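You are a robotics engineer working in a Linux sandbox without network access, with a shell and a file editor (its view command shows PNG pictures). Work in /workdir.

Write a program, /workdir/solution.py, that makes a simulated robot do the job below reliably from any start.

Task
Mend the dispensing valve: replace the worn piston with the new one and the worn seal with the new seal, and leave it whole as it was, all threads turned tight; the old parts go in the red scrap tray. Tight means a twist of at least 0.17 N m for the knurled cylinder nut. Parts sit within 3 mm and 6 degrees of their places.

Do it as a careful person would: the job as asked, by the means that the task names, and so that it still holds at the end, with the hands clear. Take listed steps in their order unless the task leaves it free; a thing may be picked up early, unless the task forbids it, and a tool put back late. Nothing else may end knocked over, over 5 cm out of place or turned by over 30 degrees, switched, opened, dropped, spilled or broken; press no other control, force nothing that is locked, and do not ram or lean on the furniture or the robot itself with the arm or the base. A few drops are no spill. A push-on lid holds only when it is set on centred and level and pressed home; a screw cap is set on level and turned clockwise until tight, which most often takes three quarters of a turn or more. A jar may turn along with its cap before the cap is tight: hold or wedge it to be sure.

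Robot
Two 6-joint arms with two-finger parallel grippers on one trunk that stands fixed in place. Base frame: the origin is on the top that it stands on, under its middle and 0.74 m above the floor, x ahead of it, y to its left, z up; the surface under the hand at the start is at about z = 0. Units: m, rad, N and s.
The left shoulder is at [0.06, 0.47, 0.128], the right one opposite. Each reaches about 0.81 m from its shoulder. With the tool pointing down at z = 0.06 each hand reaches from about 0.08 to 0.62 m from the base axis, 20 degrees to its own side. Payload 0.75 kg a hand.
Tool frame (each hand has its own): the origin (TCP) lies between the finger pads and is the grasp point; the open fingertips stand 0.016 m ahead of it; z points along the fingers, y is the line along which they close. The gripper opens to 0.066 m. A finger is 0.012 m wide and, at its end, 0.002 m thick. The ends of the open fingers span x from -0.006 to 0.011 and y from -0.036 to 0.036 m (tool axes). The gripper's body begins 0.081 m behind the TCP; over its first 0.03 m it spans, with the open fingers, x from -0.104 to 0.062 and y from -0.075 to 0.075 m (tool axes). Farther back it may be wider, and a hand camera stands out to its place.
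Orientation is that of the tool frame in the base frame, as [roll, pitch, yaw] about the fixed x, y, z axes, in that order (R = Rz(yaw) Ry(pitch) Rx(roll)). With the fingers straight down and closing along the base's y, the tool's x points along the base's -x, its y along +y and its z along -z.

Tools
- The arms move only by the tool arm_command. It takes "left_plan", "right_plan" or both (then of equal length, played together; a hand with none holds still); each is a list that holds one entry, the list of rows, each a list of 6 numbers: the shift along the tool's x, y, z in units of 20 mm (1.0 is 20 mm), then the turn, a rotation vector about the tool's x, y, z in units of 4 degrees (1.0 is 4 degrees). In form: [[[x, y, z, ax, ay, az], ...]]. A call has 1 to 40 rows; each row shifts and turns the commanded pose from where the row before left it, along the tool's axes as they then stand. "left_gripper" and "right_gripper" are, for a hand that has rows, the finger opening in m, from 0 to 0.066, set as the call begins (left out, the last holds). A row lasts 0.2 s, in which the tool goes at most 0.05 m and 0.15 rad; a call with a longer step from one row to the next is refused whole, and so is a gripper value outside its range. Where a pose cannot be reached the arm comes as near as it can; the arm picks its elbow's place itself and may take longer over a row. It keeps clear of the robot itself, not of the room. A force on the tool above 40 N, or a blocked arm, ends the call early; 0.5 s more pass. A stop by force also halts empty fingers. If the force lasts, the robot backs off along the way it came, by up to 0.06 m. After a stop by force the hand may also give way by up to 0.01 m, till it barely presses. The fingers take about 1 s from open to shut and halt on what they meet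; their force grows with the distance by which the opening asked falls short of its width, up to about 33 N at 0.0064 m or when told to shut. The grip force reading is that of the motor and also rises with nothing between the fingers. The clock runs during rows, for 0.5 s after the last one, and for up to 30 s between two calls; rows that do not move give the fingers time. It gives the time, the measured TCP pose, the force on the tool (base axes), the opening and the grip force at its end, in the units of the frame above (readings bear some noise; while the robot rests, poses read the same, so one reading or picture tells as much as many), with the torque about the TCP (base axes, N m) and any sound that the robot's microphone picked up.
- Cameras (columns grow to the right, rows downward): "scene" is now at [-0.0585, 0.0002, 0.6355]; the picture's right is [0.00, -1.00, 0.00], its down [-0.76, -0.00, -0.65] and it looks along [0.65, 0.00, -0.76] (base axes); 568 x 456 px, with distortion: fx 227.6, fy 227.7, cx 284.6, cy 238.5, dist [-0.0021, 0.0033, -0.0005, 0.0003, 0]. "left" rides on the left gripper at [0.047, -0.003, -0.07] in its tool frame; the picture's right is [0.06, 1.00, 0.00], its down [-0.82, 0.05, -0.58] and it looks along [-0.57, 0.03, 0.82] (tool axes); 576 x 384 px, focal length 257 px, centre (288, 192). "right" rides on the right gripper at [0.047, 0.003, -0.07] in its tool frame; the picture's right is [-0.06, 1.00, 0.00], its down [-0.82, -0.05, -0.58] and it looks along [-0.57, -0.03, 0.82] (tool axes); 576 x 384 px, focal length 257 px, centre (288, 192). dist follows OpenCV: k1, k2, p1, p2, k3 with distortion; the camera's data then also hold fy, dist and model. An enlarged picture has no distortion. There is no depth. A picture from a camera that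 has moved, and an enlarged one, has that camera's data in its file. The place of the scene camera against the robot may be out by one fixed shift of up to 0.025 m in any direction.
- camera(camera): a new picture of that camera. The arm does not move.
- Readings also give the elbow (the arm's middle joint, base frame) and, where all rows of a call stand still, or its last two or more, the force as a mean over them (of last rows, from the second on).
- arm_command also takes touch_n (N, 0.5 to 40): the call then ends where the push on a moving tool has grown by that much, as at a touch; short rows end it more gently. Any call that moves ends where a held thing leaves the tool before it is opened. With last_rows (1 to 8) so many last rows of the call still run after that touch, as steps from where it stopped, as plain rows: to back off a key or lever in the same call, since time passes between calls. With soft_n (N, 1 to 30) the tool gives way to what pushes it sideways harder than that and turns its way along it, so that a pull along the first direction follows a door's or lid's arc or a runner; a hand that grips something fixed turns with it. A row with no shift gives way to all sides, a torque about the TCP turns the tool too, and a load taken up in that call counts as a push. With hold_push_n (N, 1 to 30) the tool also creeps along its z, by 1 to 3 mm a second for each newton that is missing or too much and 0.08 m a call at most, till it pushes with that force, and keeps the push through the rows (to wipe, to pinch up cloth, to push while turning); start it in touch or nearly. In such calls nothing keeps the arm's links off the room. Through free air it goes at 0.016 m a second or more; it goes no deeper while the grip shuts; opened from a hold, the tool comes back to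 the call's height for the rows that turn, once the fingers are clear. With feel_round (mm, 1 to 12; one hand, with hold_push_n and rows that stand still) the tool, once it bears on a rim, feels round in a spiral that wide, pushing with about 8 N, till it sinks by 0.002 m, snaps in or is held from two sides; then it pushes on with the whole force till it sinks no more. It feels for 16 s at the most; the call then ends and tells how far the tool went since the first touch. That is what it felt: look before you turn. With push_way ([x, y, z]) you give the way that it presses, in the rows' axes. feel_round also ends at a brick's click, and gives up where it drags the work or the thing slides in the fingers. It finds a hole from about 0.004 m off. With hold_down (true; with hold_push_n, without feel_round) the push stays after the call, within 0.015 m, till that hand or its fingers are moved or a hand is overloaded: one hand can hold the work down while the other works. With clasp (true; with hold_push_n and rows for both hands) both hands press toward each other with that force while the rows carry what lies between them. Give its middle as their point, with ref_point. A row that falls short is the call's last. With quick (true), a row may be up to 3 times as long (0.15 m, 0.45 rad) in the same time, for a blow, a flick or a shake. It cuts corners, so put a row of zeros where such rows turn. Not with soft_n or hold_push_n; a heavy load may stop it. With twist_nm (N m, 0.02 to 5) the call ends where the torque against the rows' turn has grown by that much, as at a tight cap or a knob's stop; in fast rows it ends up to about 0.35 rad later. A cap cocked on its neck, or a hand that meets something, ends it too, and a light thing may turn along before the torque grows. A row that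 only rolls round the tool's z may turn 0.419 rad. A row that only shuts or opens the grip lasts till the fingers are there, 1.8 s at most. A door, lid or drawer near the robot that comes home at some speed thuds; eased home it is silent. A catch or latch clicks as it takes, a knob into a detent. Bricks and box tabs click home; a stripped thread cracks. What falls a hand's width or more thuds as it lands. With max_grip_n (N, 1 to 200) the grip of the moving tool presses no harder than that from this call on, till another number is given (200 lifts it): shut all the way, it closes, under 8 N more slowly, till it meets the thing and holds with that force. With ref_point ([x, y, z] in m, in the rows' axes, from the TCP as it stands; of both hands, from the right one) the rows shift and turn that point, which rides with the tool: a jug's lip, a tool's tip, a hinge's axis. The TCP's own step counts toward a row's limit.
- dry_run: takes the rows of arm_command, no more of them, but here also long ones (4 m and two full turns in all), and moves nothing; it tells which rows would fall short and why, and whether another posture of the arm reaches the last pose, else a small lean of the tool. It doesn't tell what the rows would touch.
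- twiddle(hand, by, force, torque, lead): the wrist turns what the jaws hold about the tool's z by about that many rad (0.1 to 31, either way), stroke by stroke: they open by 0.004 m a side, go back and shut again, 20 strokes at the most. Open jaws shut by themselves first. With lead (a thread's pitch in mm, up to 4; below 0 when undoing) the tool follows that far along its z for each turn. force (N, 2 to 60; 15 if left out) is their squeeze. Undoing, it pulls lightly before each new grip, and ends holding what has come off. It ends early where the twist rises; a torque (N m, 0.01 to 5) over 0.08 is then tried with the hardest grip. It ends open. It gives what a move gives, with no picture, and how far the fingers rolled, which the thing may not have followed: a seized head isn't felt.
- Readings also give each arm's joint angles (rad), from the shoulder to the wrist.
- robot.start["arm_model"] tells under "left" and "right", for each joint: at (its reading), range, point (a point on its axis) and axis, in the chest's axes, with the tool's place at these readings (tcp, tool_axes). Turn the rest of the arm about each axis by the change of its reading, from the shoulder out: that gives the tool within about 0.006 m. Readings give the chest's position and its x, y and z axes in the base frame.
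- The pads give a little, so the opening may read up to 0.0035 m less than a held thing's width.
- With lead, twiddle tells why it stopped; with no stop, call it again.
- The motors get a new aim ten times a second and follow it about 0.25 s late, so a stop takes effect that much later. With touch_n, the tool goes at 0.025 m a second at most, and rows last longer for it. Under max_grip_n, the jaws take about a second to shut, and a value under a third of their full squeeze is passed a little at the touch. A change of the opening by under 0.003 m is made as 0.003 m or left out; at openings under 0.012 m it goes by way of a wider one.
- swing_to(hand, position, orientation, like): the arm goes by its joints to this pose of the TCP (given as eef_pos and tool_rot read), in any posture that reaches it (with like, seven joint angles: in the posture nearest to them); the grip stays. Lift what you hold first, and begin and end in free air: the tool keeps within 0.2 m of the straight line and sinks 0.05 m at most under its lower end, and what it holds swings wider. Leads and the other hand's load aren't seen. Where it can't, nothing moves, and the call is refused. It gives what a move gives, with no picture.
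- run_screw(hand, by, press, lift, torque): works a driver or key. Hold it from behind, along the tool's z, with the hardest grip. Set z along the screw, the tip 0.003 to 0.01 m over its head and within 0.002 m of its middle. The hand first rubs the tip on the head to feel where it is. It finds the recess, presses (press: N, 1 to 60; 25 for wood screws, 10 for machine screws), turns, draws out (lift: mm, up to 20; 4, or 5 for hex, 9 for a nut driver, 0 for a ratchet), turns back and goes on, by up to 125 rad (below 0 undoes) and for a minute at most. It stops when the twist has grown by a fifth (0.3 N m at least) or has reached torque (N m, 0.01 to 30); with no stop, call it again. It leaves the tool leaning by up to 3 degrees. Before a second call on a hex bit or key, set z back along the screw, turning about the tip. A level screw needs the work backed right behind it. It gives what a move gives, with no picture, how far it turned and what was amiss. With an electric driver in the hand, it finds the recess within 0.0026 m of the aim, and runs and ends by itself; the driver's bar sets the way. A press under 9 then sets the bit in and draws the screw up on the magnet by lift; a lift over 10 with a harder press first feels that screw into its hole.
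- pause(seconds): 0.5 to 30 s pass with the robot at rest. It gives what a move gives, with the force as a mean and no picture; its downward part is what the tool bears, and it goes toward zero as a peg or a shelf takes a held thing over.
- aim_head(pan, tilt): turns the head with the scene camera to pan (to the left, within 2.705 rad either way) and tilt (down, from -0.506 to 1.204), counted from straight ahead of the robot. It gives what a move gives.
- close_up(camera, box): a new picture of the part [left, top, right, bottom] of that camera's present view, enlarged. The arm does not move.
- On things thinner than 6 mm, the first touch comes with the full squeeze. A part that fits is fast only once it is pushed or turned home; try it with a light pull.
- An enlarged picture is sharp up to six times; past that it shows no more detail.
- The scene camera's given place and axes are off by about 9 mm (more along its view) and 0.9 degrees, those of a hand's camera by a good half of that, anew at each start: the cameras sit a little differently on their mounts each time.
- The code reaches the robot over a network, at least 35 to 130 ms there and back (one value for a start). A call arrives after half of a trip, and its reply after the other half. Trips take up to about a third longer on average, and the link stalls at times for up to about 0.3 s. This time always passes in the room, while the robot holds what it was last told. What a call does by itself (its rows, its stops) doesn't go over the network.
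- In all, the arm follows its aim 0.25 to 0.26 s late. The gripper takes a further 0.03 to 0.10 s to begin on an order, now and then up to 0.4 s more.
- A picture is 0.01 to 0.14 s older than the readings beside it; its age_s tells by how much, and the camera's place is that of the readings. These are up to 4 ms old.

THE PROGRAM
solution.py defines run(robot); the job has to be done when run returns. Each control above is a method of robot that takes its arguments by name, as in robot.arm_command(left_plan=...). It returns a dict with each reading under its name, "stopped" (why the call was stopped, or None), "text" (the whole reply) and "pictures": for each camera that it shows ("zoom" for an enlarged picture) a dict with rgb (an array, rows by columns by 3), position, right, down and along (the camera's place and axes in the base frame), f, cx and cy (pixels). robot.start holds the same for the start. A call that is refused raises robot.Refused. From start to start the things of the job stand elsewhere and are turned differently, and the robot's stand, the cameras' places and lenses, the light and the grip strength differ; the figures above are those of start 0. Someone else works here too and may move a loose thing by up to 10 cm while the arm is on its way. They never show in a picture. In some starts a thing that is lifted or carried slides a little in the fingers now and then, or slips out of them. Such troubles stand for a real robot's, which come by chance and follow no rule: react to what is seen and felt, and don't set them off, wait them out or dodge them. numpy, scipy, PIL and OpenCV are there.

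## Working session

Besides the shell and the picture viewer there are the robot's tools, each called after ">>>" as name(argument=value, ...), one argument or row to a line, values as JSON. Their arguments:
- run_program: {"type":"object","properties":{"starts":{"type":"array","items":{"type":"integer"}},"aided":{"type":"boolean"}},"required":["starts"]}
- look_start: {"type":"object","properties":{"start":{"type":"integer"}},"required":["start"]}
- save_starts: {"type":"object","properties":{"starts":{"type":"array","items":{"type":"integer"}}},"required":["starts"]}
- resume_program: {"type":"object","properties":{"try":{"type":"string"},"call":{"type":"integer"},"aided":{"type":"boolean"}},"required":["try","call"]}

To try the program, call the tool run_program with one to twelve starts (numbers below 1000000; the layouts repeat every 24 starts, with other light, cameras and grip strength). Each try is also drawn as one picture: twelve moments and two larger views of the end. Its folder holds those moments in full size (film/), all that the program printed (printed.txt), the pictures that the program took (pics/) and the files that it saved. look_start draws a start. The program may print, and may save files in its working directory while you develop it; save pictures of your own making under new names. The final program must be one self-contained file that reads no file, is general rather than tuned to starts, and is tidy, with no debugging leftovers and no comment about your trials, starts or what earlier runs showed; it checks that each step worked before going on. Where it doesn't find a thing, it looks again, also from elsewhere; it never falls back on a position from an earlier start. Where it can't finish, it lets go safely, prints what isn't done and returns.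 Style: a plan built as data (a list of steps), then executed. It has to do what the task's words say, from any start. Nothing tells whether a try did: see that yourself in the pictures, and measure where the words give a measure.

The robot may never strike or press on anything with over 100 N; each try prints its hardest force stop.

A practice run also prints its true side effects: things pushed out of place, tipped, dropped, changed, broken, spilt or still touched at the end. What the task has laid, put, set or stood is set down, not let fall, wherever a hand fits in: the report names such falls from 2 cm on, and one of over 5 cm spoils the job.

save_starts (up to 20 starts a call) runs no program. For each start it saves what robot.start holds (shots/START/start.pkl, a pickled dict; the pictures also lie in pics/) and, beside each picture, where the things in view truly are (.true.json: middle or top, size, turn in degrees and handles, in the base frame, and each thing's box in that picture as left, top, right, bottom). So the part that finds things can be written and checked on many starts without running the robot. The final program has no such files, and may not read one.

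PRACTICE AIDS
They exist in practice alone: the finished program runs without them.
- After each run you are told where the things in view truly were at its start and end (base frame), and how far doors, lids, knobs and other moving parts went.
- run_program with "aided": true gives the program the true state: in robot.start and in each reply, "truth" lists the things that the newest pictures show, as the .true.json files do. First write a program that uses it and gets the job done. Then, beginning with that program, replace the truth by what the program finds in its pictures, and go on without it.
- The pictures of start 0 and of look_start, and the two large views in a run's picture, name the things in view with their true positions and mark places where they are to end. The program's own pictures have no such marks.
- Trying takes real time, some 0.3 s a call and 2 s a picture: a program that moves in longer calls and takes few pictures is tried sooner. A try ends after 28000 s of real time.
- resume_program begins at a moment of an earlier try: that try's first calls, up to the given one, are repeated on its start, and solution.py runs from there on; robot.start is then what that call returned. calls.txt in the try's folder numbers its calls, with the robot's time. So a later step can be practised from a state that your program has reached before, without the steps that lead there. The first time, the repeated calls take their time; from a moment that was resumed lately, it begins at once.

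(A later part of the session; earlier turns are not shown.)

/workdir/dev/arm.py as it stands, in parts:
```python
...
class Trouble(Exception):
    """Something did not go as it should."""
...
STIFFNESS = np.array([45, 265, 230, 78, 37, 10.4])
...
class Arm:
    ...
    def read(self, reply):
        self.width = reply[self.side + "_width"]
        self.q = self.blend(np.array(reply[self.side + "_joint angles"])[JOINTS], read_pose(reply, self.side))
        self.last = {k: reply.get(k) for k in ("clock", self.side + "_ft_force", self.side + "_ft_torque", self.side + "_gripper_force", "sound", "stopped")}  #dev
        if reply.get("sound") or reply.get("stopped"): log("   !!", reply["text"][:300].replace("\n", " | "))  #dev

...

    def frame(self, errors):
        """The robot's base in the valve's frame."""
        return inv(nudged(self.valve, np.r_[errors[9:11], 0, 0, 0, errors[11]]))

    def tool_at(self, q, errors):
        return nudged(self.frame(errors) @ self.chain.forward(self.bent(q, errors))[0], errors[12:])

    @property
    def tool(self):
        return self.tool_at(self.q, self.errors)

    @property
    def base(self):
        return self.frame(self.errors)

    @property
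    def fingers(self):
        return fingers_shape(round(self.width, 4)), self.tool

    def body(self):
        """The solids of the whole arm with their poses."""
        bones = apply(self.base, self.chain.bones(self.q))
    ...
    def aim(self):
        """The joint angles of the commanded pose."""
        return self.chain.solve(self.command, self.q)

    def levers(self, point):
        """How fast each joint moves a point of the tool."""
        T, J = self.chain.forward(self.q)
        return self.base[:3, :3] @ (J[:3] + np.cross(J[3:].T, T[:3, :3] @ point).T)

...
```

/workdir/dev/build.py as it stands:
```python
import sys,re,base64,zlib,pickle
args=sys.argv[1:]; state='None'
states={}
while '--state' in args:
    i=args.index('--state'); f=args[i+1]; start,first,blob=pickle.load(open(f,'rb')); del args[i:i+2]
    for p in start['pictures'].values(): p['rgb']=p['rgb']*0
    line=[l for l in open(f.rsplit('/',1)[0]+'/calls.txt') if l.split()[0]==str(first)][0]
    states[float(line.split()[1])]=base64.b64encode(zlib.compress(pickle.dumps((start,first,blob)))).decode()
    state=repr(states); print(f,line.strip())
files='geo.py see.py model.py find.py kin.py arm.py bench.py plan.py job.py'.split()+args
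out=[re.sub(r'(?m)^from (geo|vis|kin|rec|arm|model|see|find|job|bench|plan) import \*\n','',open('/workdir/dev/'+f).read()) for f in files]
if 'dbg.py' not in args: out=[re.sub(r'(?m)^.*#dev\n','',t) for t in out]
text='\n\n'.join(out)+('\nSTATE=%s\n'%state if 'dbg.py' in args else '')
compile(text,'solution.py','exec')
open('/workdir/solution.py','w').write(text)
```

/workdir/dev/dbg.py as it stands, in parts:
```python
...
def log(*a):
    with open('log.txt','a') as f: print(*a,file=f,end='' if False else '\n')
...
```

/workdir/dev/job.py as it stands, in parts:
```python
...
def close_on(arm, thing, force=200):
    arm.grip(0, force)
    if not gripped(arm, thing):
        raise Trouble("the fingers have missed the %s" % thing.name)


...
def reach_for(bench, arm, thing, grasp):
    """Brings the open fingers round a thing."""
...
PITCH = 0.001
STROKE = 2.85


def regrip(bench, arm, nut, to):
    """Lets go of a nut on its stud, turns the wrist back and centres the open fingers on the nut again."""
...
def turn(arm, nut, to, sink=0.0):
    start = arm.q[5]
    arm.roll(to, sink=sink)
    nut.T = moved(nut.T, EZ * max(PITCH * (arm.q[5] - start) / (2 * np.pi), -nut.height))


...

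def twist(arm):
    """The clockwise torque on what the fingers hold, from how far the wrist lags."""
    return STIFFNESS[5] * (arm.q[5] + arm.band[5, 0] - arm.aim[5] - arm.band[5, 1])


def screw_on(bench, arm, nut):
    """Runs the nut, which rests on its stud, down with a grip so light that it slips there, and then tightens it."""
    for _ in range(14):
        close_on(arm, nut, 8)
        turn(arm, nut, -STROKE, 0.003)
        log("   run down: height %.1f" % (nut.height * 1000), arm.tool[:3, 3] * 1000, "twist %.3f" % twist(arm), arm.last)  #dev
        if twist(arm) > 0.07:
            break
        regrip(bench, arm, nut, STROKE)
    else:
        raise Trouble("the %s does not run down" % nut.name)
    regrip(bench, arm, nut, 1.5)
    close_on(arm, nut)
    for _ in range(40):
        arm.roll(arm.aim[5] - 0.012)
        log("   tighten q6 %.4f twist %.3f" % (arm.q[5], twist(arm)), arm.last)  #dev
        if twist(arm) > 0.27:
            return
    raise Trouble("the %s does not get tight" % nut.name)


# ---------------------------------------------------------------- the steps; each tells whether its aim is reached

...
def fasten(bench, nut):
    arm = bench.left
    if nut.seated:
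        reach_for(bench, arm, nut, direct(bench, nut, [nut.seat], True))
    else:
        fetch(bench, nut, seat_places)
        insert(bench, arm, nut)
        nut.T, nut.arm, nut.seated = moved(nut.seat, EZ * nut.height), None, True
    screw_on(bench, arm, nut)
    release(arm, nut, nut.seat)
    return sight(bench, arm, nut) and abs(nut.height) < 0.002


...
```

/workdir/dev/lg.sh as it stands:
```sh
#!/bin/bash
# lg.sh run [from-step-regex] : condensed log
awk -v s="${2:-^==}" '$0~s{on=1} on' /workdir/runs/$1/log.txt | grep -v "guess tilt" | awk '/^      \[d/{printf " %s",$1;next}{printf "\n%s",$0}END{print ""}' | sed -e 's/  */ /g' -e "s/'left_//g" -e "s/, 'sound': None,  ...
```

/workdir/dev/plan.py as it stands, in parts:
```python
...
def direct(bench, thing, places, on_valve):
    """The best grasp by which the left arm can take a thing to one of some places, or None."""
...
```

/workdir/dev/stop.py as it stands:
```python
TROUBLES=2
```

```bash
cd /workdir/dev; cat see.py; cat ../shots/8/pics/*scene*.true.json 2>/dev/null | head -c 1500; ls ../shots/8 ../shots/8/pics
```

```text
from geo import *
# ---------------------------------------------------------------- shapes and pictures

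class Shape:
    """A rigid thing as its visible edges and the convex solids that hide what is behind (sizes in mm)."""

    def __init__(self):
        self.lines, self.rings, self.walls, self.solids, self.corners = [], [], [], [], []

    def line(self, a, b):
        self.lines.append((np.array(a) * MM, np.array(b) * MM))
        return self

    def ring(self, r, z, at=(0, 0)):
        self.rings.append((np.array([at[0], at[1], z]) * MM, r * MM))
        return self

    def solid(self, corners, grow=-0.15):
        planes = np.unique(ConvexHull(np.array(corners) * MM).equations.round(7), axis=0)
        self.solids.append(planes - [0, 0, 0, grow * MM])
        self.corners.append(np.array(corners) * MM)
        return self

    def box(self, x, y, z, edges="xyz", levels=(0, 1)):
        self.solid([(a, b, c) for a in x for b in y for c in z])
        for i in (0, 1):
            for j in (0, 1):
                if "x" in edges and j in levels:
                    self.line((x[0], y[i], z[j]), (x[1], y[i], z[j]))
                if "y" in edges and j in levels:
                    self.line((x[i], y[0], z[j]), (x[i], y[1], z[j]))
                if "z" in edges:
                    self.line((x[i], y[j], z[0]), (x[i], y[j], z[1]))
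        return self

    def drum(self, r, z, at=(0, 0), rings=(0, 1), wall=True):
        turn = np.linspace(0, 2 * np.pi, 20, endpoint=False)
        self.solid([(at[0] + r * np.cos(t), at[1] + r * np.sin(t), h) for t in turn for h in z], -0.05)
        for i in rings:
            self.ring(r, z[i], at)
        if wall:
            self.walls.append((np.array(at) * MM, r * MM, z[0] * MM, z[1] * MM))
        return self

    @cached_property
    def middle(self):
        return np.mean([end for ends in self.lines for end in ends] + [centre for centre, _ in self.rings], axis=0)

    @cached_property
    def skin(self):
        """Points all over the surface, about 4 mm apart."""
        points = []
        for corners in self.corners:
            for a, b, c in corners[ConvexHull(corners).simplices]:
                n = int(np.linalg.norm([b - a, c - a], axis=1).max() / 0.003) + 1
                u, v = np.array(np.triu_indices(n + 1)) / n
                points.append(a + np.outer(u, b - a) + np.outer(1 - v, c - a))
        points = np.vstack(points)
        return points[np.unique(np.floor(points / 0.004), axis=0, return_index=True)[1]]

    def bottom(self, T):
        """The height of the lowest point at a pose."""
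        return apply(T, np.vstack(self.corners))[:, 2].min()

    def distance(self, points):
        """How far the nearest of the points is from the solids, at the least; below 0 inside."""
        return min((points @ planes[:, :3].T + planes[:, 3]).max(1).min(initial=1) for planes in self.solids)

    def samples(self, eye, spacing):
        """Points along the edges as seen from eye, with the edges' directions."""
        lines, points, ways = list(self.lines), [], []
        for at, r, z0, z1 in self.walls:
            way = eye[:2] - at
            for side in (-1, 1) if np.linalg.norm(way) > 1.5 * r else ():
                t = np.arctan2(way[1], way[0]) + side * np.arccos(r / np.linalg.norm(way))
                foot = at + r * np.array([np.cos(t), np.sin(t)])
                lines.append((np.r_[foot, z0], np.r_[foot, z1]))
        for a, b in lines:
            n = max(2, int(np.linalg.norm(b - a) / spacing))
            points.append(a + np.outer((np.arange(n) + 0.5) / n, b - a))
            ways.append(np.tile(unit(b - a), (n, 1)))
        for centre, r in self.rings:
            t = np.linspace(0, 2 * np.pi, max(12, int(2 * np.pi * r / spacing)), endpoint=False)
            points.append(centre + r * np.c_[np.cos(t), np.sin(t), 0 * t])
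            ways.append(np.c_[-np.sin(t), np.cos(t), 0 * t])
        return np.vstack(points), np.vstack(ways)

    def hides(self, eye, points):
        hidden = np.zeros(len(points), bool)
        for planes in self.solids:
            outside = planes[:, :3] @ eye + planes[:, 3]
            rate = (points - eye) @ planes[:, :3].T
            t = -outside / np.where(np.abs(rate) < 1e-12, 1e-12, rate)
            enter = np.where(rate < 0, t, 0).max(1)
            leave = np.where(rate >= 0, t, 1).min(1)
            hidden |= np.minimum(leave, 1) > np.maximum(enter, 0)
        return hidden


class Coil(Shape):
    """A spring, taken as a tube of wire rings; only its outline against other things counts."""

    def __init__(self, r, wire, height):
        super().__init__()
        self.drum(r + wire, (0, height))
        z, t = (a.ravel() for a in np.meshgrid(np.linspace(2.3, height - 2.3, 11), np.arange(96) * np.pi / 48, indexing="ij"))
        self.core, self.wire = np.c_[r * np.cos(t), r * np.sin(t), z] * MM, wire * MM
        self.ways = np.c_[-np.sin(t), np.cos(t), 0 * t]

    def samples(self, eye, spacing):
        out = unit(np.cross(self.ways, self.core - eye)) * self.wire
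        return np.vstack([self.core + out, self.core - out]), np.vstack([self.ways, self.ways])

    def hides(self, eye, points):
        along = unit(points - eye) @ (self.core - eye).T
        return np.any(np.sum((self.core - eye) ** 2, 1) - along ** 2 < (0.97 * self.wire) ** 2, axis=1)


def tints(rgb):
    """Red and blue against green, which light and shade leave much the same."""
    logs = np.log(rgb + 10.0)
    return logs[..., [0, 2]] - logs[..., [1]]


def mat_tint(picture):
    found = tints(cv2.blur(np.asarray(picture["rgb"]), (5, 5))).reshape(-1, 2)
    green = found[(found[:, 0] < -0.13) & (found[:, 1] < -0.02)]
    return np.median(green, axis=0) if len(green) > 500 else np.array([-0.24, -0.11])


class View:
    """A picture with its pinhole camera; T is the camera's pose, mat the tint that this camera gives the mat."""

    def __init__(self, picture, T=None, mat=None):
        self.rgb, self.mat = np.asarray(picture["rgb"]), mat
        self.f, self.centre = picture["f"], np.array([picture["cx"], picture["cy"]]) - 0.5
        axes = Rotation.from_matrix(np.c_[picture["right"], picture["down"], picture["along"]])
        self.T = pose(picture["position"], axes.as_matrix()) if T is None else T
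        self.size = np.array(self.rgb.shape[1::-1])
        self.smooth = cv2.GaussianBlur(self.rgb.astype(np.float32), (0, 0), 0.8)

    def project(self, points, T=None):
        local = apply(inv(self.T if T is None else T), points)
        return self.centre + self.f * local[..., :2] / np.maximum(local[..., 2:], 1e-3)

    def ray(self, pixel):
        flat = (np.asarray(pixel, float) - self.centre) / self.f
        return unit(np.concatenate([flat, np.ones_like(flat[..., :1])], -1) @ self.T[:3, :3].T)

    def at_height(self, pixel, z):
        way = self.ray(pixel)
        return self.T[:3, 3] + way * (z - self.T[2, 3]) / way[..., 2:]

    def box(self, at, radius, zoom=6):
        """The part of this picture that shows a ball of the radius round a point."""
        half = self.f * radius / np.linalg.norm(at - self.T[:3, 3]) * self.size / self.size[1]
        half = np.clip(half, self.size / 2 / zoom, self.size / 2)
        middle = np.clip(self.project(at), half, self.size - half)
        return np.rint(np.r_[middle - half, middle + half]).astype(int).tolist()

    def inside(self, pixels, margin=3):
        return np.all((pixels > margin) & (pixels < self.size - 1 - margin), axis=-1)

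    def colours(self, pixels):
        flat = pixels.reshape(len(pixels), -1, 2).astype(np.float32)
        found = cv2.remap(self.smooth, flat, None, cv2.INTER_LINEAR, borderMode=cv2.BORDER_REPLICATE)
        return found.reshape(pixels.shape[:-1] + (3,))

    def outline(self, shape, T, others=(), spacing=5):
        """The edge points of a shape that are in sight: points and directions, in its own axes."""
        eye = apply(inv(T), self.T[:3, 3])
        points, ways = shape.samples(eye, spacing * np.linalg.norm(eye - shape.middle) / self.f)
        placed = apply(T, points)
        keep = self.inside(self.project(placed)) & ((placed - self.T[:3, 3]) @ self.T[:3, 2] > 0.02)
        keep &= np.abs(np.sum(unit(points - eye) * ways, 1)) < 0.97
        for thing, where in [(shape, T), *others]:
            back = inv(where)
            keep[keep] = ~thing.hides(apply(back, self.T[:3, 3]), apply(back, placed[keep]))
        return points[keep], ways[keep]

    def normals(self, points, ways):
        pixels = self.project(points)
        along = unit(self.project(points + 1e-4 * ways) - pixels)
        return pixels, along[:, ::-1] * [1, -1]

    def slopes(self, pixels, normals, reach):
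        """The colour's rate of change across each edge, at half-pixel steps out to the reach."""
        steps = np.arange(-reach - 1, reach + 1.1, 0.5)
        across = pixels[:, None] + steps[:, None] * normals[:, None]
        along = (normals[:, ::-1] * [1, -1])[:, None]
        profile = sum(self.colours(across + k * along) for k in (-1.5, 0, 1.5)) / 3
        return steps[1:-1], np.linalg.norm(profile[:, 2:] - profile[:, :-2], axis=-1)

    def edges(self, pixels, normals, reach):
        """The offset of the likeliest edge along each normal, and a weight that is 0 where there is none."""
        steps, slope = self.slopes(pixels, normals, reach)
        before, here, after = slope[:, :-2], slope[:, 1:-1], slope[:, 2:]
        peak = (here >= before) & (here > after) & (here > 4)
        worth = peak * np.sqrt(np.minimum(here, 60)) * np.exp(-(steps[1:-1] / reach) ** 2)
        rows, best = np.arange(len(pixels)), worth.argmax(1)
        a, b, c = before[rows, best], here[rows, best], after[rows, best]
        offset = steps[1:-1][best] + 0.25 * (a - c) / np.minimum(a - 2 * b + c, -1e-6)
        found = worth[rows, best] > 0
        return np.where(found, offset, 0), found * np.minimum(b / 20, 1)

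    def best_shift(self, pixels, normals, reach):
        """The shift in the picture, within the reach, that lays the most edge points on edges that run their way."""
        scale = min(1.0, 16 / reach)
        small = cv2.GaussianBlur(cv2.resize(self.smooth, None, fx=scale, fy=scale, interpolation=cv2.INTER_AREA), (0, 0), 0.6)
        gx, gy = (cv2.Sobel(small, cv2.CV_32F, *order) / 8 for order in ((1, 0), (0, 1)))
        xx, xy, yy = (gx * gx).sum(2), (gx * gy).sum(2), (gy * gy).sum(2)
        r = int(np.ceil(reach * scale))
        norm = xx + yy + 25
        fields = np.pad(np.stack([(xx - yy) / norm, 2 * xy / norm]), ((0, 0), (r + 1, r + 1), (r + 1, r + 1)))
        total = np.zeros((2 * r + 1, 2 * r + 1))
        for (u, v), (a, b) in zip(np.rint((pixels + 0.5) * scale + 0.5).astype(int), normals):
            patch = fields[:, v:v + 2 * r + 1, u:u + 2 * r + 1]
            total += np.maximum(patch[0] * (a * a - b * b) + patch[1] * 2 * a * b, 0) ** 2
        row, column = np.unravel_index(total.argmax(), total.shape)
        return np.array([column - r, row - r]) / scale, total.max() / len(pixels)


class Match:
    """How well a fit came out: the share of edge points found, their number, and the information on its numbers."""

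    def __init__(self, numbers, share, count, information):
        self.numbers, self.share, self.count, self.information = numbers, share, count, information


def fit(sights, spread, reaches, search=0):
    """Adjusts some numbers, from zero, until modelled edges lie on those in the pictures.

    Each sight is (view, shape, place, screens): place(numbers) is the shape's pose in the frame of the view, and
    screens are (shape, pose) of what may hide it. Spread is how far each number may be out. Reaches and the first,
    rough search are lengths at the thing.
    """
    prior = np.diag(1 / np.asarray(spread, float) ** 2)
    x, steps = np.zeros(len(prior)), np.eye(len(prior)) * 1e-6
    for stage, reach in enumerate([search] * bool(search) + list(reaches)):
        targets = []
        for view, shape, place, screens in sights:
            T = place(x)
            points, ways = view.outline(shape, T, screens)
            if len(points) < 4:
                continue
            pixels, normals = view.normals(apply(T, points), ways @ T[:3, :3].T)
            scale = view.f / np.linalg.norm(apply(T, points.mean(0)) - view.T[:3, 3])
            span = max(reach * scale, 1.5)
            if search and stage == 0:
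                shift = view.best_shift(pixels, normals, span)[0]
                offsets, weights = normals @ shift, np.full(len(points), 0.3)
            else:
                offsets, weights = view.edges(pixels, normals, span)
            targets.append((view, place, points, pixels + offsets[:, None] * normals, normals, weights, span, scale))
        if not targets:
            return Match(x, 0.0, 0, 0 * prior)

        def misses(numbers):
            return np.concatenate([np.sum((view.project(apply(place(numbers), points)) - goal) * normals, 1)
                                   for view, place, points, goal, normals, *_ in targets])

        weights, spans, scales = (np.concatenate([np.broadcast_to(t[k], len(t[2])) for t in targets]) for k in (5, 6, 7))
        miss = misses(x)
        J = np.stack([misses(x + step) - miss for step in steps], 1) / 1e-6
        for _ in range(5):
            trust = weights / (1 + (4 * miss / spans) ** 2) / np.maximum(spans / 2, 1) ** 2
            information = J.T @ (trust[:, None] * J)
            x = x - np.linalg.solve(information + prior, J.T @ (trust * miss) + prior @ x)
            miss = misses(x)
    found = (weights > 0) & (np.abs(miss) < np.maximum(0.7, 0.25 * MM * scales))
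    return Match(x, found.mean(), len(miss), information)


def register(view, things, screens=(), search=0, spread=(0.004, 0.03), reaches=(2.5, 1.5, 1, 0.6, 0.4)):
    """Moves the view's camera to where the things, which stand at known poses, fit its picture."""
    start = view.T

    def sight(k):
        shape, T = things[k]
        return view, shape, lambda x: start @ inv(nudged(start, x)) @ T, [*things[:k], *things[k + 1:], *screens]

    match = fit([sight(k) for k in range(len(things))], np.repeat(spread, 3), np.array(reaches) * MM, search)
    view.T = nudged(start, match.numbers)
    return match
{"time_s": 0.0, "things": [{"name": "new seal", "centre": [0.268, -0.01, 0.011], "size": [0.021, 0.021, 0.022], "yaw": -147.0, "tilt": 0, "foot_top_z": [0.0, 0.022], "box": [388, 273, 400, 286]}, {"name": "new piston", "centre": [0.205, -0.001, 0.029], "size": [0.033, 0.033, 0.058], "yaw": -176.0, "tilt": 0, "foot_top_z": [0.0, 0.058], "box": [374, 285, 391, 301]}, {"name": "blue air cylinder", "centre": [0.25, 0.1, 0.098], "size": [0.076, 0.048, 0.052], "yaw": -90.0, "tilt": 0, "foot_top_z": [0.072, 0.124], "box": [335, 220, 381, 265]}, {"name": "knurled cylinder nut", "centre": [0.25, 0.129, 0.131], "size": [0.021, 0.021, 0.014], "yaw": -90.0, "tilt": 0, "foot_top_z": [0.124, 0.138], "box": [343, 222, 354, 233]}, {"name": "knurled cylinder nut", "centre": [0.25, 0.071, 0.131], "size": [0.021, 0.021, 0.014], "yaw": -90.0, "tilt": 0, "foot_top_z": [0.124, 0.138], "box": [368, 235, 379, 246]}, {"name": "scrap", "top": [0.25, 0.365, 0.004], "size": [0.104, 0.134], "yaw": -90.0}, {"name": "red scrap tray", "centre": [0.25, 0.365, 0.014], "size": [0.11, 0.14, 0.028], "yaw": -90.0, "tilt": 0, "foot_top_z": [0.0, 0.028], "box": [234, 185, 294, 238]}, {"name": "manifold bar",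 "centre": [0.222, -0.55, 0.035], "size": [0.292, 0.088, 0.069], "yaw": -90.0, "tilt": 0, "foot_top_z": [0.0, 0.069], "box": [582, 418, 586, 443]}, {"name": "knurled coil nut", "centre": [0.385, -0.416, 0.007], "size": [0.023, 0.023, 0.014], "yaw": -90.0, "tilt": 0, "foot_top_z": [0.0, 0.014]}, {"name": "blue va../shots/8:
pics
start.pkl

../shots/8/pics:
000_left.json
000_left.png
000_left.true.json
000_right.json
000_right.png
000_right.true.json
000_scene.json
000_scene.png
000_scene.true.json
```

```bash
cd /workdir/runs; cat 023_start8/solution.py; head -8 023_start8/log.txt | cut -c1-200; sed -n '385,400p' 022_start8/calls.txt | cut -c1-140; ls 022_start8/ck*; grep -n "twiddle" */calls.txt | cut -c1-250 | head
```

```text
import numpy as np
def run(robot):
    f=open('log.txt','w')
    def call(rows,**k):
        return robot.arm_command(left_plan=[rows],**k)
    r=call([[0]*6]*4,left_gripper=0.0,max_grip_n=200); q0=r['left_joint angles'][6]; cmd=q0; base=None; hot=0
    for k in range(150):
        step=0.03 if hot else 0.12
        if cmd-step<-2.85:
            call([[0]*6]*4,left_gripper=0.031); call([[0,0,0,0,0,-np.degrees(.38)/4]]*10); cmd+=3.8; call([[0]*6]*4,left_gripper=0.0); print('regrip',file=f)
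        cmd-=step; r=call([[0,0,0,0,0,np.degrees(step)/4]])
        lag=r['left_joint angles'][6]-cmd
        print('%.1f cmd %.3f q %.3f lag %.3f tz %.2f w %.4f'%(r['clock'],cmd,r['left_joint angles'][6],lag*10.4,r['left_ft_torque'][2],r['left_width']),r['left_eef_pos'],r.get('sound'),r['stopped'],file=f)
        if hot or lag*10.4>0.11: hot+=1
        if hot>36 or r['stopped']: break
    f.close()
717.6 cmd 2.723 q 2.726 lag 0.031 tz 0.04 w 0.0205 [0.2519, 0.0784, 0.1448] None None
718.4 cmd 2.603 q 2.611 lag 0.083 tz 0.01 w 0.0205 [0.252, 0.0784, 0.1448] None None
719.2 cmd 2.483 q 2.485 lag 0.021 tz 0.05 w 0.0205 [0.2521, 0.0784, 0.1447] None None
720.0 cmd 2.363 q 2.368 lag 0.052 tz 0.08 w 0.0205 [0.2521, 0.0784, 0.1447] None None
720.8 cmd 2.243 q 2.246 lag 0.031 tz 0.05 w 0.0205 [0.2522, 0.0784, 0.1447] None None
721.6 cmd 2.123 q 2.126 lag 0.031 tz 0.03 w 0.0205 [0.2523, 0.0783, 0.1447] None None
722.4 cmd 2.003 q 2.011 lag 0.083 tz 0.05 w 0.0205 [0.2523, 0.0783, 0.1447] None None
723.2 cmd 1.883 q 1.890 lag 0.073 tz 0.04 w 0.0205 [0.2523, 0.0783, 0.1446] None None
385 699.7 s arm_command
386 699.8 s close_up
387 701.2 s arm_command
388 705.1 s arm_command
389 706.5 s arm_command
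390 710.3 s arm_command
391 710.4 s close_up
392 712.2 s arm_command
393 714.0 s arm_command
394 715.4 s arm_command
395 719.4 s arm_command
396 720.8 s arm_command
397 724.5 s arm_command
398 724.6 s close_up
399 726.4 s arm_command
400 727.8 s arm_command
022_start8/ck_s10_230.pkl
022_start8/ck_s11_262.pkl
022_start8/ck_s12_287.pkl
022_start8/ck_s13_309.pkl
022_start8/ck_s14_333.pkl
011_start1/calls.txt:31:31 134.0 s twiddle
011_start1/calls.txt:33:33 136.8 s twiddle
```

```bash
cd /workdir; cat > solution.py <<'EOF'
import numpy as np
def run(robot):
    f=open('log.txt','w')
    S={}
    def call(rows,**k):
        return robot.arm_command(left_plan=[rows],**k)
    def yaw():
        t=robot.camera(camera='left').get('truth')
        t=t['things'] if isinstance(t,dict) and 'things' in t else t
        if 'once' not in S: S['once']=1; print(str(t)[:1500],file=f)
        try: return [(x['yaw'],x['centre'][2]) for x in t if 'cylinder nut' in x['name'] and x['centre'][2]>0.1]
        except Exception as e: return None
    def roll(step,show=True,**k):
        n=int(abs(step)/0.4)+1
        S['cmd']-=step; r=call([[0,0,0,0,0,np.degrees(step/n)/4]]*n+[[0]*6]*2,**k)
        lag=(r['left_joint angles'][6]-S['cmd'])*10.4
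        if show: print('cmd %.3f q %.3f lag %.3f tz %.2f w %.4f g %.1f'%(S['cmd'],r['left_joint angles'][6],lag,r['left_ft_torque'][2],r['left_width'],r['left_gripper_force']),r['left_eef_pos'][:2],yaw(),r.get('sound') or '',r['stopped'] or '',file=f)
        return lag
    def grip(w): print('grip',w,file=f); return call([[0]*6]*4,left_gripper=w,max_grip_n=200)
    r=grip(0.0); S['cmd']=r['left_joint angles'][6]
    roll(5.6); grip(0.031); roll(-3.8); grip(0.0); roll(1.2)
    for k in range(30):
        if roll(0.04)>0.13: break
    for k in range(7): roll(0.03)
    grip(0.031); roll(-0.5); roll(0.1); roll(0.1); grip(0.0)
    for k in range(6): roll(0.015)
    grip(0.031); roll(0.3); roll(-0.1); roll(-0.1); grip(0.0)
    for k in range(18): roll(-0.02 if k<8 else -0.04)
    grip(0.031); roll(-0.5)
    r=robot.twiddle(hand='left',by=1.5,torque=0.2,lead=1.0); print(r['text'][:420].replace('\n',' | '),yaw(),file=f)
    r=robot.twiddle(hand='left',by=0.5,torque=0.3,lead=1.0); print(r['text'][:420].replace('\n',' | '),yaw(),file=f)
    f.close()
EOF
```

```text
(no output)
```

>>> resume_program(
  try="022_start8",
  call=394,
  aided=true,
)

```text
start 8: the program ran to its end; ended at 813 s after 114 calls; force stops 0; side effects: none; picture: runs/024_start8/film.png
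truly, at the start (base frame, m): new seal middle [0.268, -0.01, 0.011], turned -147.0 degrees; new piston middle [0.205, -0.001, 0.029], turned -176.0 degrees; blue air cylinder middle [0.25, 0.1, 0.098], turned -90.0 degrees; knurled cylinder nut middle [0.25, 0.129, 0.131], turned -90.0 degrees; knurled cylinder nut middle [0.25, 0.071, 0.131], turned -90.0 degrees; scrap top [0.25, 0.365, 0.004], turned -90.0 degrees; red scrap tray middle [0.25, 0.365, 0.014], turned -90.0 degrees; manifold bar middle [0.222, -0.55, 0.035], turned -90.0 degrees; knurled coil nut middle [0.385, -0.416, 0.007], turned -90.0 degrees; blue valve coil middle [0.293, -0.335, 0.016], turned -90.0 degrees; knurled coil nut middle [0.385, -0.358, 0.007], turned -90.0 degrees; black valve coil middle [0.201, -0.335, 0.016], turned -90.0 degrees; valve island leaflet middle [0.559, -0.55, 0.133], turned -90.0 degrees; valve leaflet middle [0.53, 0.159, 0.133], turned -80.0 degrees; black valve coil middle [0.293, -0.273, 0.016], turned -90.0 degrees; knurled coil nut middle [0.385, -0.3, 0.007], turned -90.0 degrees
truly, at the end (base frame, m): blue air cylinder middle [0.25, 0.1, 0.098], turned -90.0 degrees; knurled cylinder nut middle [0.25, 0.24, 0.007], turned 113.0 degrees; knurled cylinder nut middle [0.25, 0.071, 0.131], turned 23.0 degrees; worn piston middle [0.252, 0.354, 0.017], turned 48.0 degrees; worn seal middle [0.211, 0.365, 0.015], turned 0.0 degrees; scrap top [0.251, 0.364, 0.004], turned -90.0 degrees; piston holder middle [0.35, -0.035, 0.019], turned -90.0 degrees; valve leaflet middle [0.53, 0.159, 0.133], turned -80.0 degrees; red scrap tray middle [0.251, 0.364, 0.014], turned -90.0 degrees; manifold bar middle [0.222, -0.55, 0.035], turned -90.0 degrees; knurled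 coil nut middle [0.385, -0.416, 0.007], turned -90.0 degrees; blue valve coil middle [0.293, -0.335, 0.016], turned -90.0 degrees; knurled coil nut middle [0.385, -0.358, 0.007], turned -90.0 degrees; black valve coil middle [0.201, -0.335, 0.016], turned -90.0 degrees; valve island leaflet middle [0.559, -0.55, 0.133], turned -90.0 degrees; black valve coil middle [0.293, -0.273, 0.016], turned -90.0 degrees
```

```bash
cd /workdir/runs; cut -c1-440 024_start8/log.txt | sed -e 's/cmd //' | awk 'NR!=2'
```

```text
grip 0.0
-2.757 q -2.756 lag 0.010 tz 0.09 w 0.0205 g 31.2 [0.2516, 0.078] [(111.0, 0.131)]  
grip 0.031
1.043 q 1.031 lag -0.125 tz -0.05 w 0.0313 g 0.0 [0.2502, 0.0781] [(111.0, 0.131)]  
grip 0.0
-0.157 q -0.155 lag 0.021 tz 0.02 w 0.0203 g 33.4 [0.2516, 0.0792] [(43.0, 0.131)]  
-0.197 q -0.197 lag -0.000 tz 0.04 w 0.0203 g 33.5 [0.2516, 0.0792] [(40.0, 0.131)]  
-0.237 q -0.237 lag -0.000 tz 0.02 w 0.0203 g 33.0 [0.2517, 0.0792] [(38.0, 0.131)]  
-0.277 q -0.278 lag -0.010 tz 0.06 w 0.0203 g 33.0 [0.2517, 0.0793] [(36.0, 0.131)]  
-0.317 q -0.314 lag 0.031 tz 0.03 w 0.0203 g 32.9 [0.2518, 0.0793] [(34.0, 0.131)]  
-0.357 q -0.354 lag 0.031 tz 0.07 w 0.0203 g 33.0 [0.2519, 0.0793] [(32.0, 0.131)]  
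-0.397 q -0.389 lag 0.083 tz 0.06 w 0.0203 g 33.2 [0.2519, 0.0793] [(30.0, 0.131)]  
-0.437 q -0.431 lag 0.062 tz 0.11 w 0.0203 g 32.9 [0.252, 0.0792] [(28.0, 0.131)]  
-0.477 q -0.468 lag 0.094 tz 0.18 w 0.0203 g 33.2 [0.252, 0.0793] [(27.0, 0.131)]  
-0.517 q -0.506 lag 0.114 tz 0.19 w 0.0203 g 32.8 [0.252, 0.0791] [(26.0, 0.131)]  
-0.557 q -0.541 lag 0.166 tz 0.20 w 0.0203 g 33.3 [0.2521, 0.0791] [(25.0, 0.131)]  
-0.587 q -0.574 lag 0.135 tz 0.25 w 0.0203 g 32.9 [0.2521, 0.0792] [(24.0, 0.131)]  
-0.617 q -0.600 lag 0.177 tz 0.20 w 0.0203 g 32.8 [0.2521, 0.079] [(24.0, 0.131)]  
-0.647 q -0.630 lag 0.177 tz 0.29 w 0.0203 g 33.2 [0.2521, 0.079] [(22.0, 0.131)]  
-0.677 q -0.660 lag 0.177 tz 0.33 w 0.0203 g 33.2 [0.2521, 0.0791] [(22.0, 0.131)]  
-0.707 q -0.689 lag 0.187 tz 0.32 w 0.0203 g 33.2 [0.2522, 0.0791] [(21.0, 0.131)]  
-0.737 q -0.719 lag 0.187 tz 0.34 w 0.0203 g 33.2 [0.2522, 0.0792] [(20.0, 0.131)]  
-0.767 q -0.747 lag 0.208 tz 0.32 w 0.0205 g 33.4 [0.2523, 0.0792] [(19.0, 0.131)]  
grip 0.031
-0.267 q -0.274 lag -0.073 tz -0.01 w 0.0313 g 0.0 [0.2515, 0.0783] [(19.0, 0.131)]  
-0.367 q -0.370 lag -0.031 tz -0.02 w 0.0313 g 0.0 [0.2517, 0.078] [(19.0, 0.131)]  
-0.467 q -0.468 lag -0.010 tz 0.06 w 0.0313 g 0.1 [0.2508, 0.0779] [(19.0, 0.131)]  
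grip 0.0
-0.482 q -0.476 lag 0.062 tz 0.13 w 0.0208 g 33.1 [0.2518, 0.0783] [(19.0, 0.131)]  
-0.497 q -0.489 lag 0.083 tz 0.13 w 0.0208 g 32.5 [0.2518, 0.0783] [(19.0, 0.131)]  
-0.512 q -0.503 lag 0.094 tz 0.12 w 0.0208 g 32.9 [0.2519, 0.0783] [(19.0, 0.131)]  
-0.527 q -0.518 lag 0.094 tz 0.07 w 0.0205 g 33.0 [0.2519, 0.0783] [(19.0, 0.131)]  
-0.542 q -0.543 lag -0.010 tz 0.00 w 0.0203 g 32.8 [0.252, 0.0785] [(19.0, 0.131)]  
-0.557 q -0.552 lag 0.052 tz 0.02 w 0.0205 g 32.6 [0.252, 0.0785] [(19.0, 0.131)]  
grip 0.031
-0.857 q -0.860 lag -0.031 tz 0.01 w 0.0313 g 0.0 [0.2509, 0.0778] [(19.0, 0.131)]  
-0.757 q -0.763 lag -0.062 tz 0.03 w 0.0313 g 0.1 [0.2511, 0.0776] [(19.0, 0.131)]  
-0.657 q -0.663 lag -0.062 tz -0.02 w 0.0313 g 0.1 [0.2508, 0.0779] [(19.0, 0.131)]  
grip 0.0
-0.637 q -0.653 lag -0.166 tz -0.16 w 0.0203 g 33.4 [0.2517, 0.0777] [(19.0, 0.131)]  
-0.617 q -0.637 lag -0.208 tz -0.20 w 0.0203 g 32.5 [0.2516, 0.0776] [(20.0, 0.131)]  
-0.597 q -0.620 lag -0.239 tz -0.23 w 0.0203 g 33.0 [0.2517, 0.0777] [(20.0, 0.131)]  
-0.577 q -0.599 lag -0.229 tz -0.22 w 0.0203 g 32.8 [0.2517, 0.0778] [(20.0, 0.131)]  
-0.557 q -0.585 lag -0.291 tz -0.26 w 0.0203 g 32.9 [0.2517, 0.0779] [(20.0, 0.131)]  
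-0.537 q -0.562 lag -0.260 tz -0.22 w 0.0203 g 32.6 [0.2517, 0.0779] [(21.0, 0.131)]  
-0.517 q -0.546 lag -0.302 tz -0.25 w 0.0203 g 32.7 [0.2517, 0.0779] [(22.0, 0.131)]  
-0.497 q -0.510 lag -0.135 tz -0.18 w 0.0203 g 32.7 [0.2517, 0.0779] [(24.0, 0.131)]  
-0.457 q -0.471 lag -0.146 tz -0.11 w 0.0203 g 33.1 [0.2517, 0.0779] [(26.0, 0.131)]  
-0.417 q -0.433 lag -0.166 tz -0.09 w 0.0203 g 32.4 [0.2517, 0.0779] [(29.0, 0.131)]  
-0.377 q -0.389 lag -0.125 tz -0.05 w 0.0203 g 33.1 [0.2516, 0.0779] [(31.0, 0.131)]  
-0.337 q -0.342 lag -0.052 tz -0.01 w 0.0203 g 33.2 [0.2516, 0.0779] [(34.0, 0.131)]  
-0.297 q -0.307 lag -0.104 tz -0.04 w 0.0203 g 33.1 [0.2516, 0.0779] [(36.0, 0.131)]  
-0.257 q -0.271 lag -0.146 tz -0.05 w 0.0203 g 33.5 [0.2516, 0.0779] [(38.0, 0.131)]  
-0.217 q -0.225 lag -0.083 tz -0.01 w 0.0203 g 32.8 [0.2516, 0.0779] [(41.0, 0.131)]  
-0.177 q -0.187 lag -0.104 tz -0.02 w 0.0203 g 33.2 [0.2516, 0.0779] [(43.0, 0.131)]  
-0.137 q -0.143 lag -0.062 tz -0.04 w 0.0203 g 33.2 [0.2515, 0.0779] [(45.0, 0.131)]  
-0.097 q -0.106 lag -0.094 tz 0.01 w 0.0203 g 32.8 [0.2515, 0.0779] [(47.0, 0.131)]  
grip 0.031
0.403 q 0.396 lag -0.073 tz -0.01 w 0.0313 g 0.1 [0.2515, 0.0778] [(48.0, 0.131)]  
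clock: 806.2 | left_eef_pos: [0.2541, 0.0797, 0.1466] | left_tool_rot: [-3.103, 0.014, 0.951] | left_ft_force: [2.1, -1.8, 1.4] | left_mean force: [1.45, -1.7, 0.58] | left_ft_torque: [0.23, 0.08, -0.03] | left_width: 0.0335 | left_gripper_force: 0.1 | left_joint angles: [1.096, 0.3, 0.0, 1.44, 0.03, 1.428, -1.101] | left_elbow: [0.127, 0.3401, 0.3968] | right_eef_pos: [0.2998, -0.4691, 0.3271] | right_tool_rot: [-3.141, -0.005, 3.14] |
clock: 812.7 | left_eef_pos: [0.2536, 0.0796, 0.1469] | left_tool_rot: [-3.115, 0.033, 0.45] | left_ft_force: [-1.6, 4.1, -2.8] | left_mean force: [-0.57, 2.81, -2.34] | left_ft_torque: [-0.2, -0.17, 0.01] | left_width: 0.0327 | left_gripper_force: 0.1 | left_joint angles: [1.096, 0.3, 0.0, 1.44, 0.031, 1.429, -1.6] | left_elbow: [0.127, 0.3401, 0.3968] | right_eef_pos: [0.2998, -0.4691, 0.3271] | right_tool_rot: [-3.141, -0.005, 3.14] 
```

```bash
cd /workdir/dev; python3 - <<'EOF'
s=open('job.py').read()
a=s.index('def twist(arm):'); b=s.index('# ---------------------------------------------------------------- the steps;')
s=s[:a]+'''def run_down(bench, arm, nut):
    """Turns the gripped nut, which has just been set on its stud, in quick strokes to well short of its seat."""
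    for _ in range(int((nut.height - 0.0012) / (PITCH * STROKE / np.pi))):
        turn(arm, nut, -STROKE, 0.003)
        log("   run down: height %.1f twist %.3f" % (nut.height * 1000, arm.twist))  #dev
        regrip(bench, arm, nut, STROKE)
        close_on(arm, nut)


def wind(arm, nut):
    """Turns the gripped nut on in steps, short ones where it resists; gives the twist that it has borne in one stroke."""
    twists = np.zeros(8)
    while np.sum(twists[-8:] > 0.16) < 5 and twists[-2:].min() < 0.3:
        stiff = twists[-3:].max() > 0.09
        astray = np.linalg.norm((arm.tool - nut.seat)[:2, 3]) > 0.004 or arm.width < nut.kind.width - 0.0012
        if astray or arm.aim[5] < (-3.0 if stiff else -2.5):
            break
        turn(arm, nut, arm.aim[5] - (0.04 if stiff else 0.2))
        twists = np.r_[twists, arm.twist]
    log("   wound to q6 %.2f h %.1f w %.4f g %.0f off %.1f" % (arm.q[5], nut.height * 1000, arm.width, arm.last[arm.side + "_gripper_force"], np.linalg.norm((arm.tool - nut.seat)[:2, 3]) * 1000), len(twists) - 8, twists[-12:], "max %.2f" % twists.max())  #dev
    return np.sort(twists)[-3:].mean()


def tighten(bench, arm, nut):
    for _ in range(10):
        if wind(arm, nut) > TIGHT and nut.height < 0.002:
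            return
        regrip(bench, arm, nut, STROKE)
        close_on(arm, nut)
    raise Trouble("the %s does not get tight" % nut.name)


'''+s[b:]
s=s.replace("STROKE = 2.85\n","STROKE = 2.85\nTIGHT = 0.19\n")
s=s.replace('''        reach_for(bench, arm, nut, direct(bench, nut, [nut.seat], True))
    else:''','''        reach_for(bench, arm, nut, direct(bench, nut, [nut.seat], True))
        close_on(arm, nut)
    else:''')
s=s.replace('''    screw_on(bench, arm, nut)
''','''        run_down(bench, arm, nut)
    tighten(bench, arm, nut)
''')
open('job.py','w').write(s)
s=open('arm.py').read()
s=s.replace('''        self.width = reply[self.side + "_width"]
''','''        self.width, self.torque = reply[self.side + "_width"], reply[self.side + "_ft_torque"][2]
''')
s=s.replace('''    def levers(self, point):''','''    @property
    def twist(self):
        """The torque against a clockwise turn of the upright tool, less the wrist's friction: as read, and by the lag."""
        middle, half = self.band[5]
        return (self.torque + STIFFNESS[5] * (self.q[5] + middle - self.aim[5])) / 2 - STIFFNESS[5] * half

    def levers(self, point):''')
open('arm.py','w').write(s)
EOF
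python3 build.py dbg.py stop.py --state ../runs/022_start8/ck_s14_333.pkl
```

```text
../runs/022_start8/ck_s14_333.pkl 333 602.6 s close_up
```

>>> resume_program(
  try="022_start8",
  call=333,
)

```text
start 8: the program ran to its end; ended at 946 s after 239 calls; force stops 0; side effects: none; picture: runs/025_start8/film.png
truly, at the start (base frame, m): new seal middle [0.268, -0.01, 0.011], turned -147.0 degrees; new piston middle [0.205, -0.001, 0.029], turned -176.0 degrees; blue air cylinder middle [0.25, 0.1, 0.098], turned -90.0 degrees; knurled cylinder nut middle [0.25, 0.129, 0.131], turned -90.0 degrees; knurled cylinder nut middle [0.25, 0.071, 0.131], turned -90.0 degrees; scrap top [0.25, 0.365, 0.004], turned -90.0 degrees; red scrap tray middle [0.25, 0.365, 0.014], turned -90.0 degrees; manifold bar middle [0.222, -0.55, 0.035], turned -90.0 degrees; knurled coil nut middle [0.385, -0.416, 0.007], turned -90.0 degrees; blue valve coil middle [0.293, -0.335, 0.016], turned -90.0 degrees; knurled coil nut middle [0.385, -0.358, 0.007], turned -90.0 degrees; black valve coil middle [0.201, -0.335, 0.016], turned -90.0 degrees; valve island leaflet middle [0.559, -0.55, 0.133], turned -90.0 degrees; valve leaflet middle [0.53, 0.159, 0.133], turned -80.0 degrees; black valve coil middle [0.293, -0.273, 0.016], turned -90.0 degrees; knurled coil nut middle [0.385, -0.3, 0.007], turned -90.0 degrees
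truly, at the end (base frame, m): blue air cylinder middle [0.25, 0.1, 0.098], turned -90.0 degrees; knurled cylinder nut middle [0.25, 0.129, 0.131], turned 46.0 degrees; knurled cylinder nut middle [0.25, 0.071, 0.131], turned 35.0 degrees; worn piston middle [0.252, 0.354, 0.017], turned 48.0 degrees; worn seal middle [0.211, 0.365, 0.015], turned 0.0 degrees; scrap top [0.251, 0.364, 0.004], turned -90.0 degrees; manifold bar middle [0.222, -0.55, 0.035], turned -90.0 degrees; knurled coil nut middle [0.385, -0.416, 0.007], turned -90.0 degrees; red scrap tray middle [0.251, 0.364, 0.014], turned -90.0 degrees; blue valve coil middle [0.293, -0.335, 0.016], turned -90.0 degrees; knurled coil nut middle [0.385, -0.358, 0.007], turned -90.0 degrees; black valve coil middle [0.201, -0.335, 0.016], turned -90.0 degrees; valve island leaflet middle [0.559, -0.55, 0.133], turned -90.0 degrees; black valve coil middle [0.293, -0.273, 0.016], turned -90.0 degrees; knurled coil nut middle [0.385, -0.3, 0.007], turned -90.0 degrees; blue valve coil middle [0.201, -0.273, 0.016], turned -90.0 degrees
```

```bash
cd /workdir/dev; W=200 ./lg.sh 025_start8 | grep -E "==|run down|wound|TROUBLE|!!|sunk|NOT"
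```

```text
== 14 screw the right nut tight call 333 t 602 [d001]
 sunk to [ 0.82 -0.66 6.62] entry 9.000000000000002 tilt [ 4.79 -8.48]
 run down: height 6.2 twist 0.026
 run down: height 4.9 twist 0.022
 run down: height 3.8 twist 0.027
 run down: height 2.8 twist -0.016
 run down: height 1.8 twist 0.028
 wound to q6 -2.55 h 0.9 w 0.0205 g 33 off 0.1 27 [-0.01 0.01 -0.03 0. -0. 0.03 -0.01 -0.02 -0.01 0.02 0.02 0.03] max 0.03
 wound to q6 -2.56 h 0.1 w 0.0205 g 33 off 0.3 27 [ 0.01 0.02 -0. 0.03 0.01 0.03 0.01 0.03 0.01 0.02 -0.03 0.01] max 0.06
 wound to q6 1.10 h 0.0 w 0.0203 g 33 off 0.8 12 [-0.02 0.05 0.01 0.03 -0. -0.01 0.03 0.2 0.22 0.23 0.24 0.3 ] max 0.30
== 15 screw the left nut tight call 461 t 781 [d016]
 sunk to [0.12 0.72 7.41] entry 9.000000000000002 tilt [ 8.47 -15.4 ]
 run down: height 7.0 twist 0.046
 run down: height 5.6 twist 0.061
 run down: height 4.4 twist -0.008
 run down: height 3.4 twist -0.003
 run down: height 2.5 twist 0.013
 run down: height 1.4 twist 0.028
 wound to q6 -2.55 h 0.6 w 0.0208 g 33 off 0.3 27 [ 0.04 0.01 -0.01 -0.01 0.04 0.02 0.03 0.02 -0.02 -0.03 0.01 0.03] max 0.06
 wound to q6 1.23 h 0.4 w 0.0205 g 33 off 0.9 21 [0.16 0.14 0.11 0.1 0.08 0.09 0.15 0.2 0.17 0.3 0.32 0.31] max 0.32
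== 16 take the hands clear call 571 t 942
```

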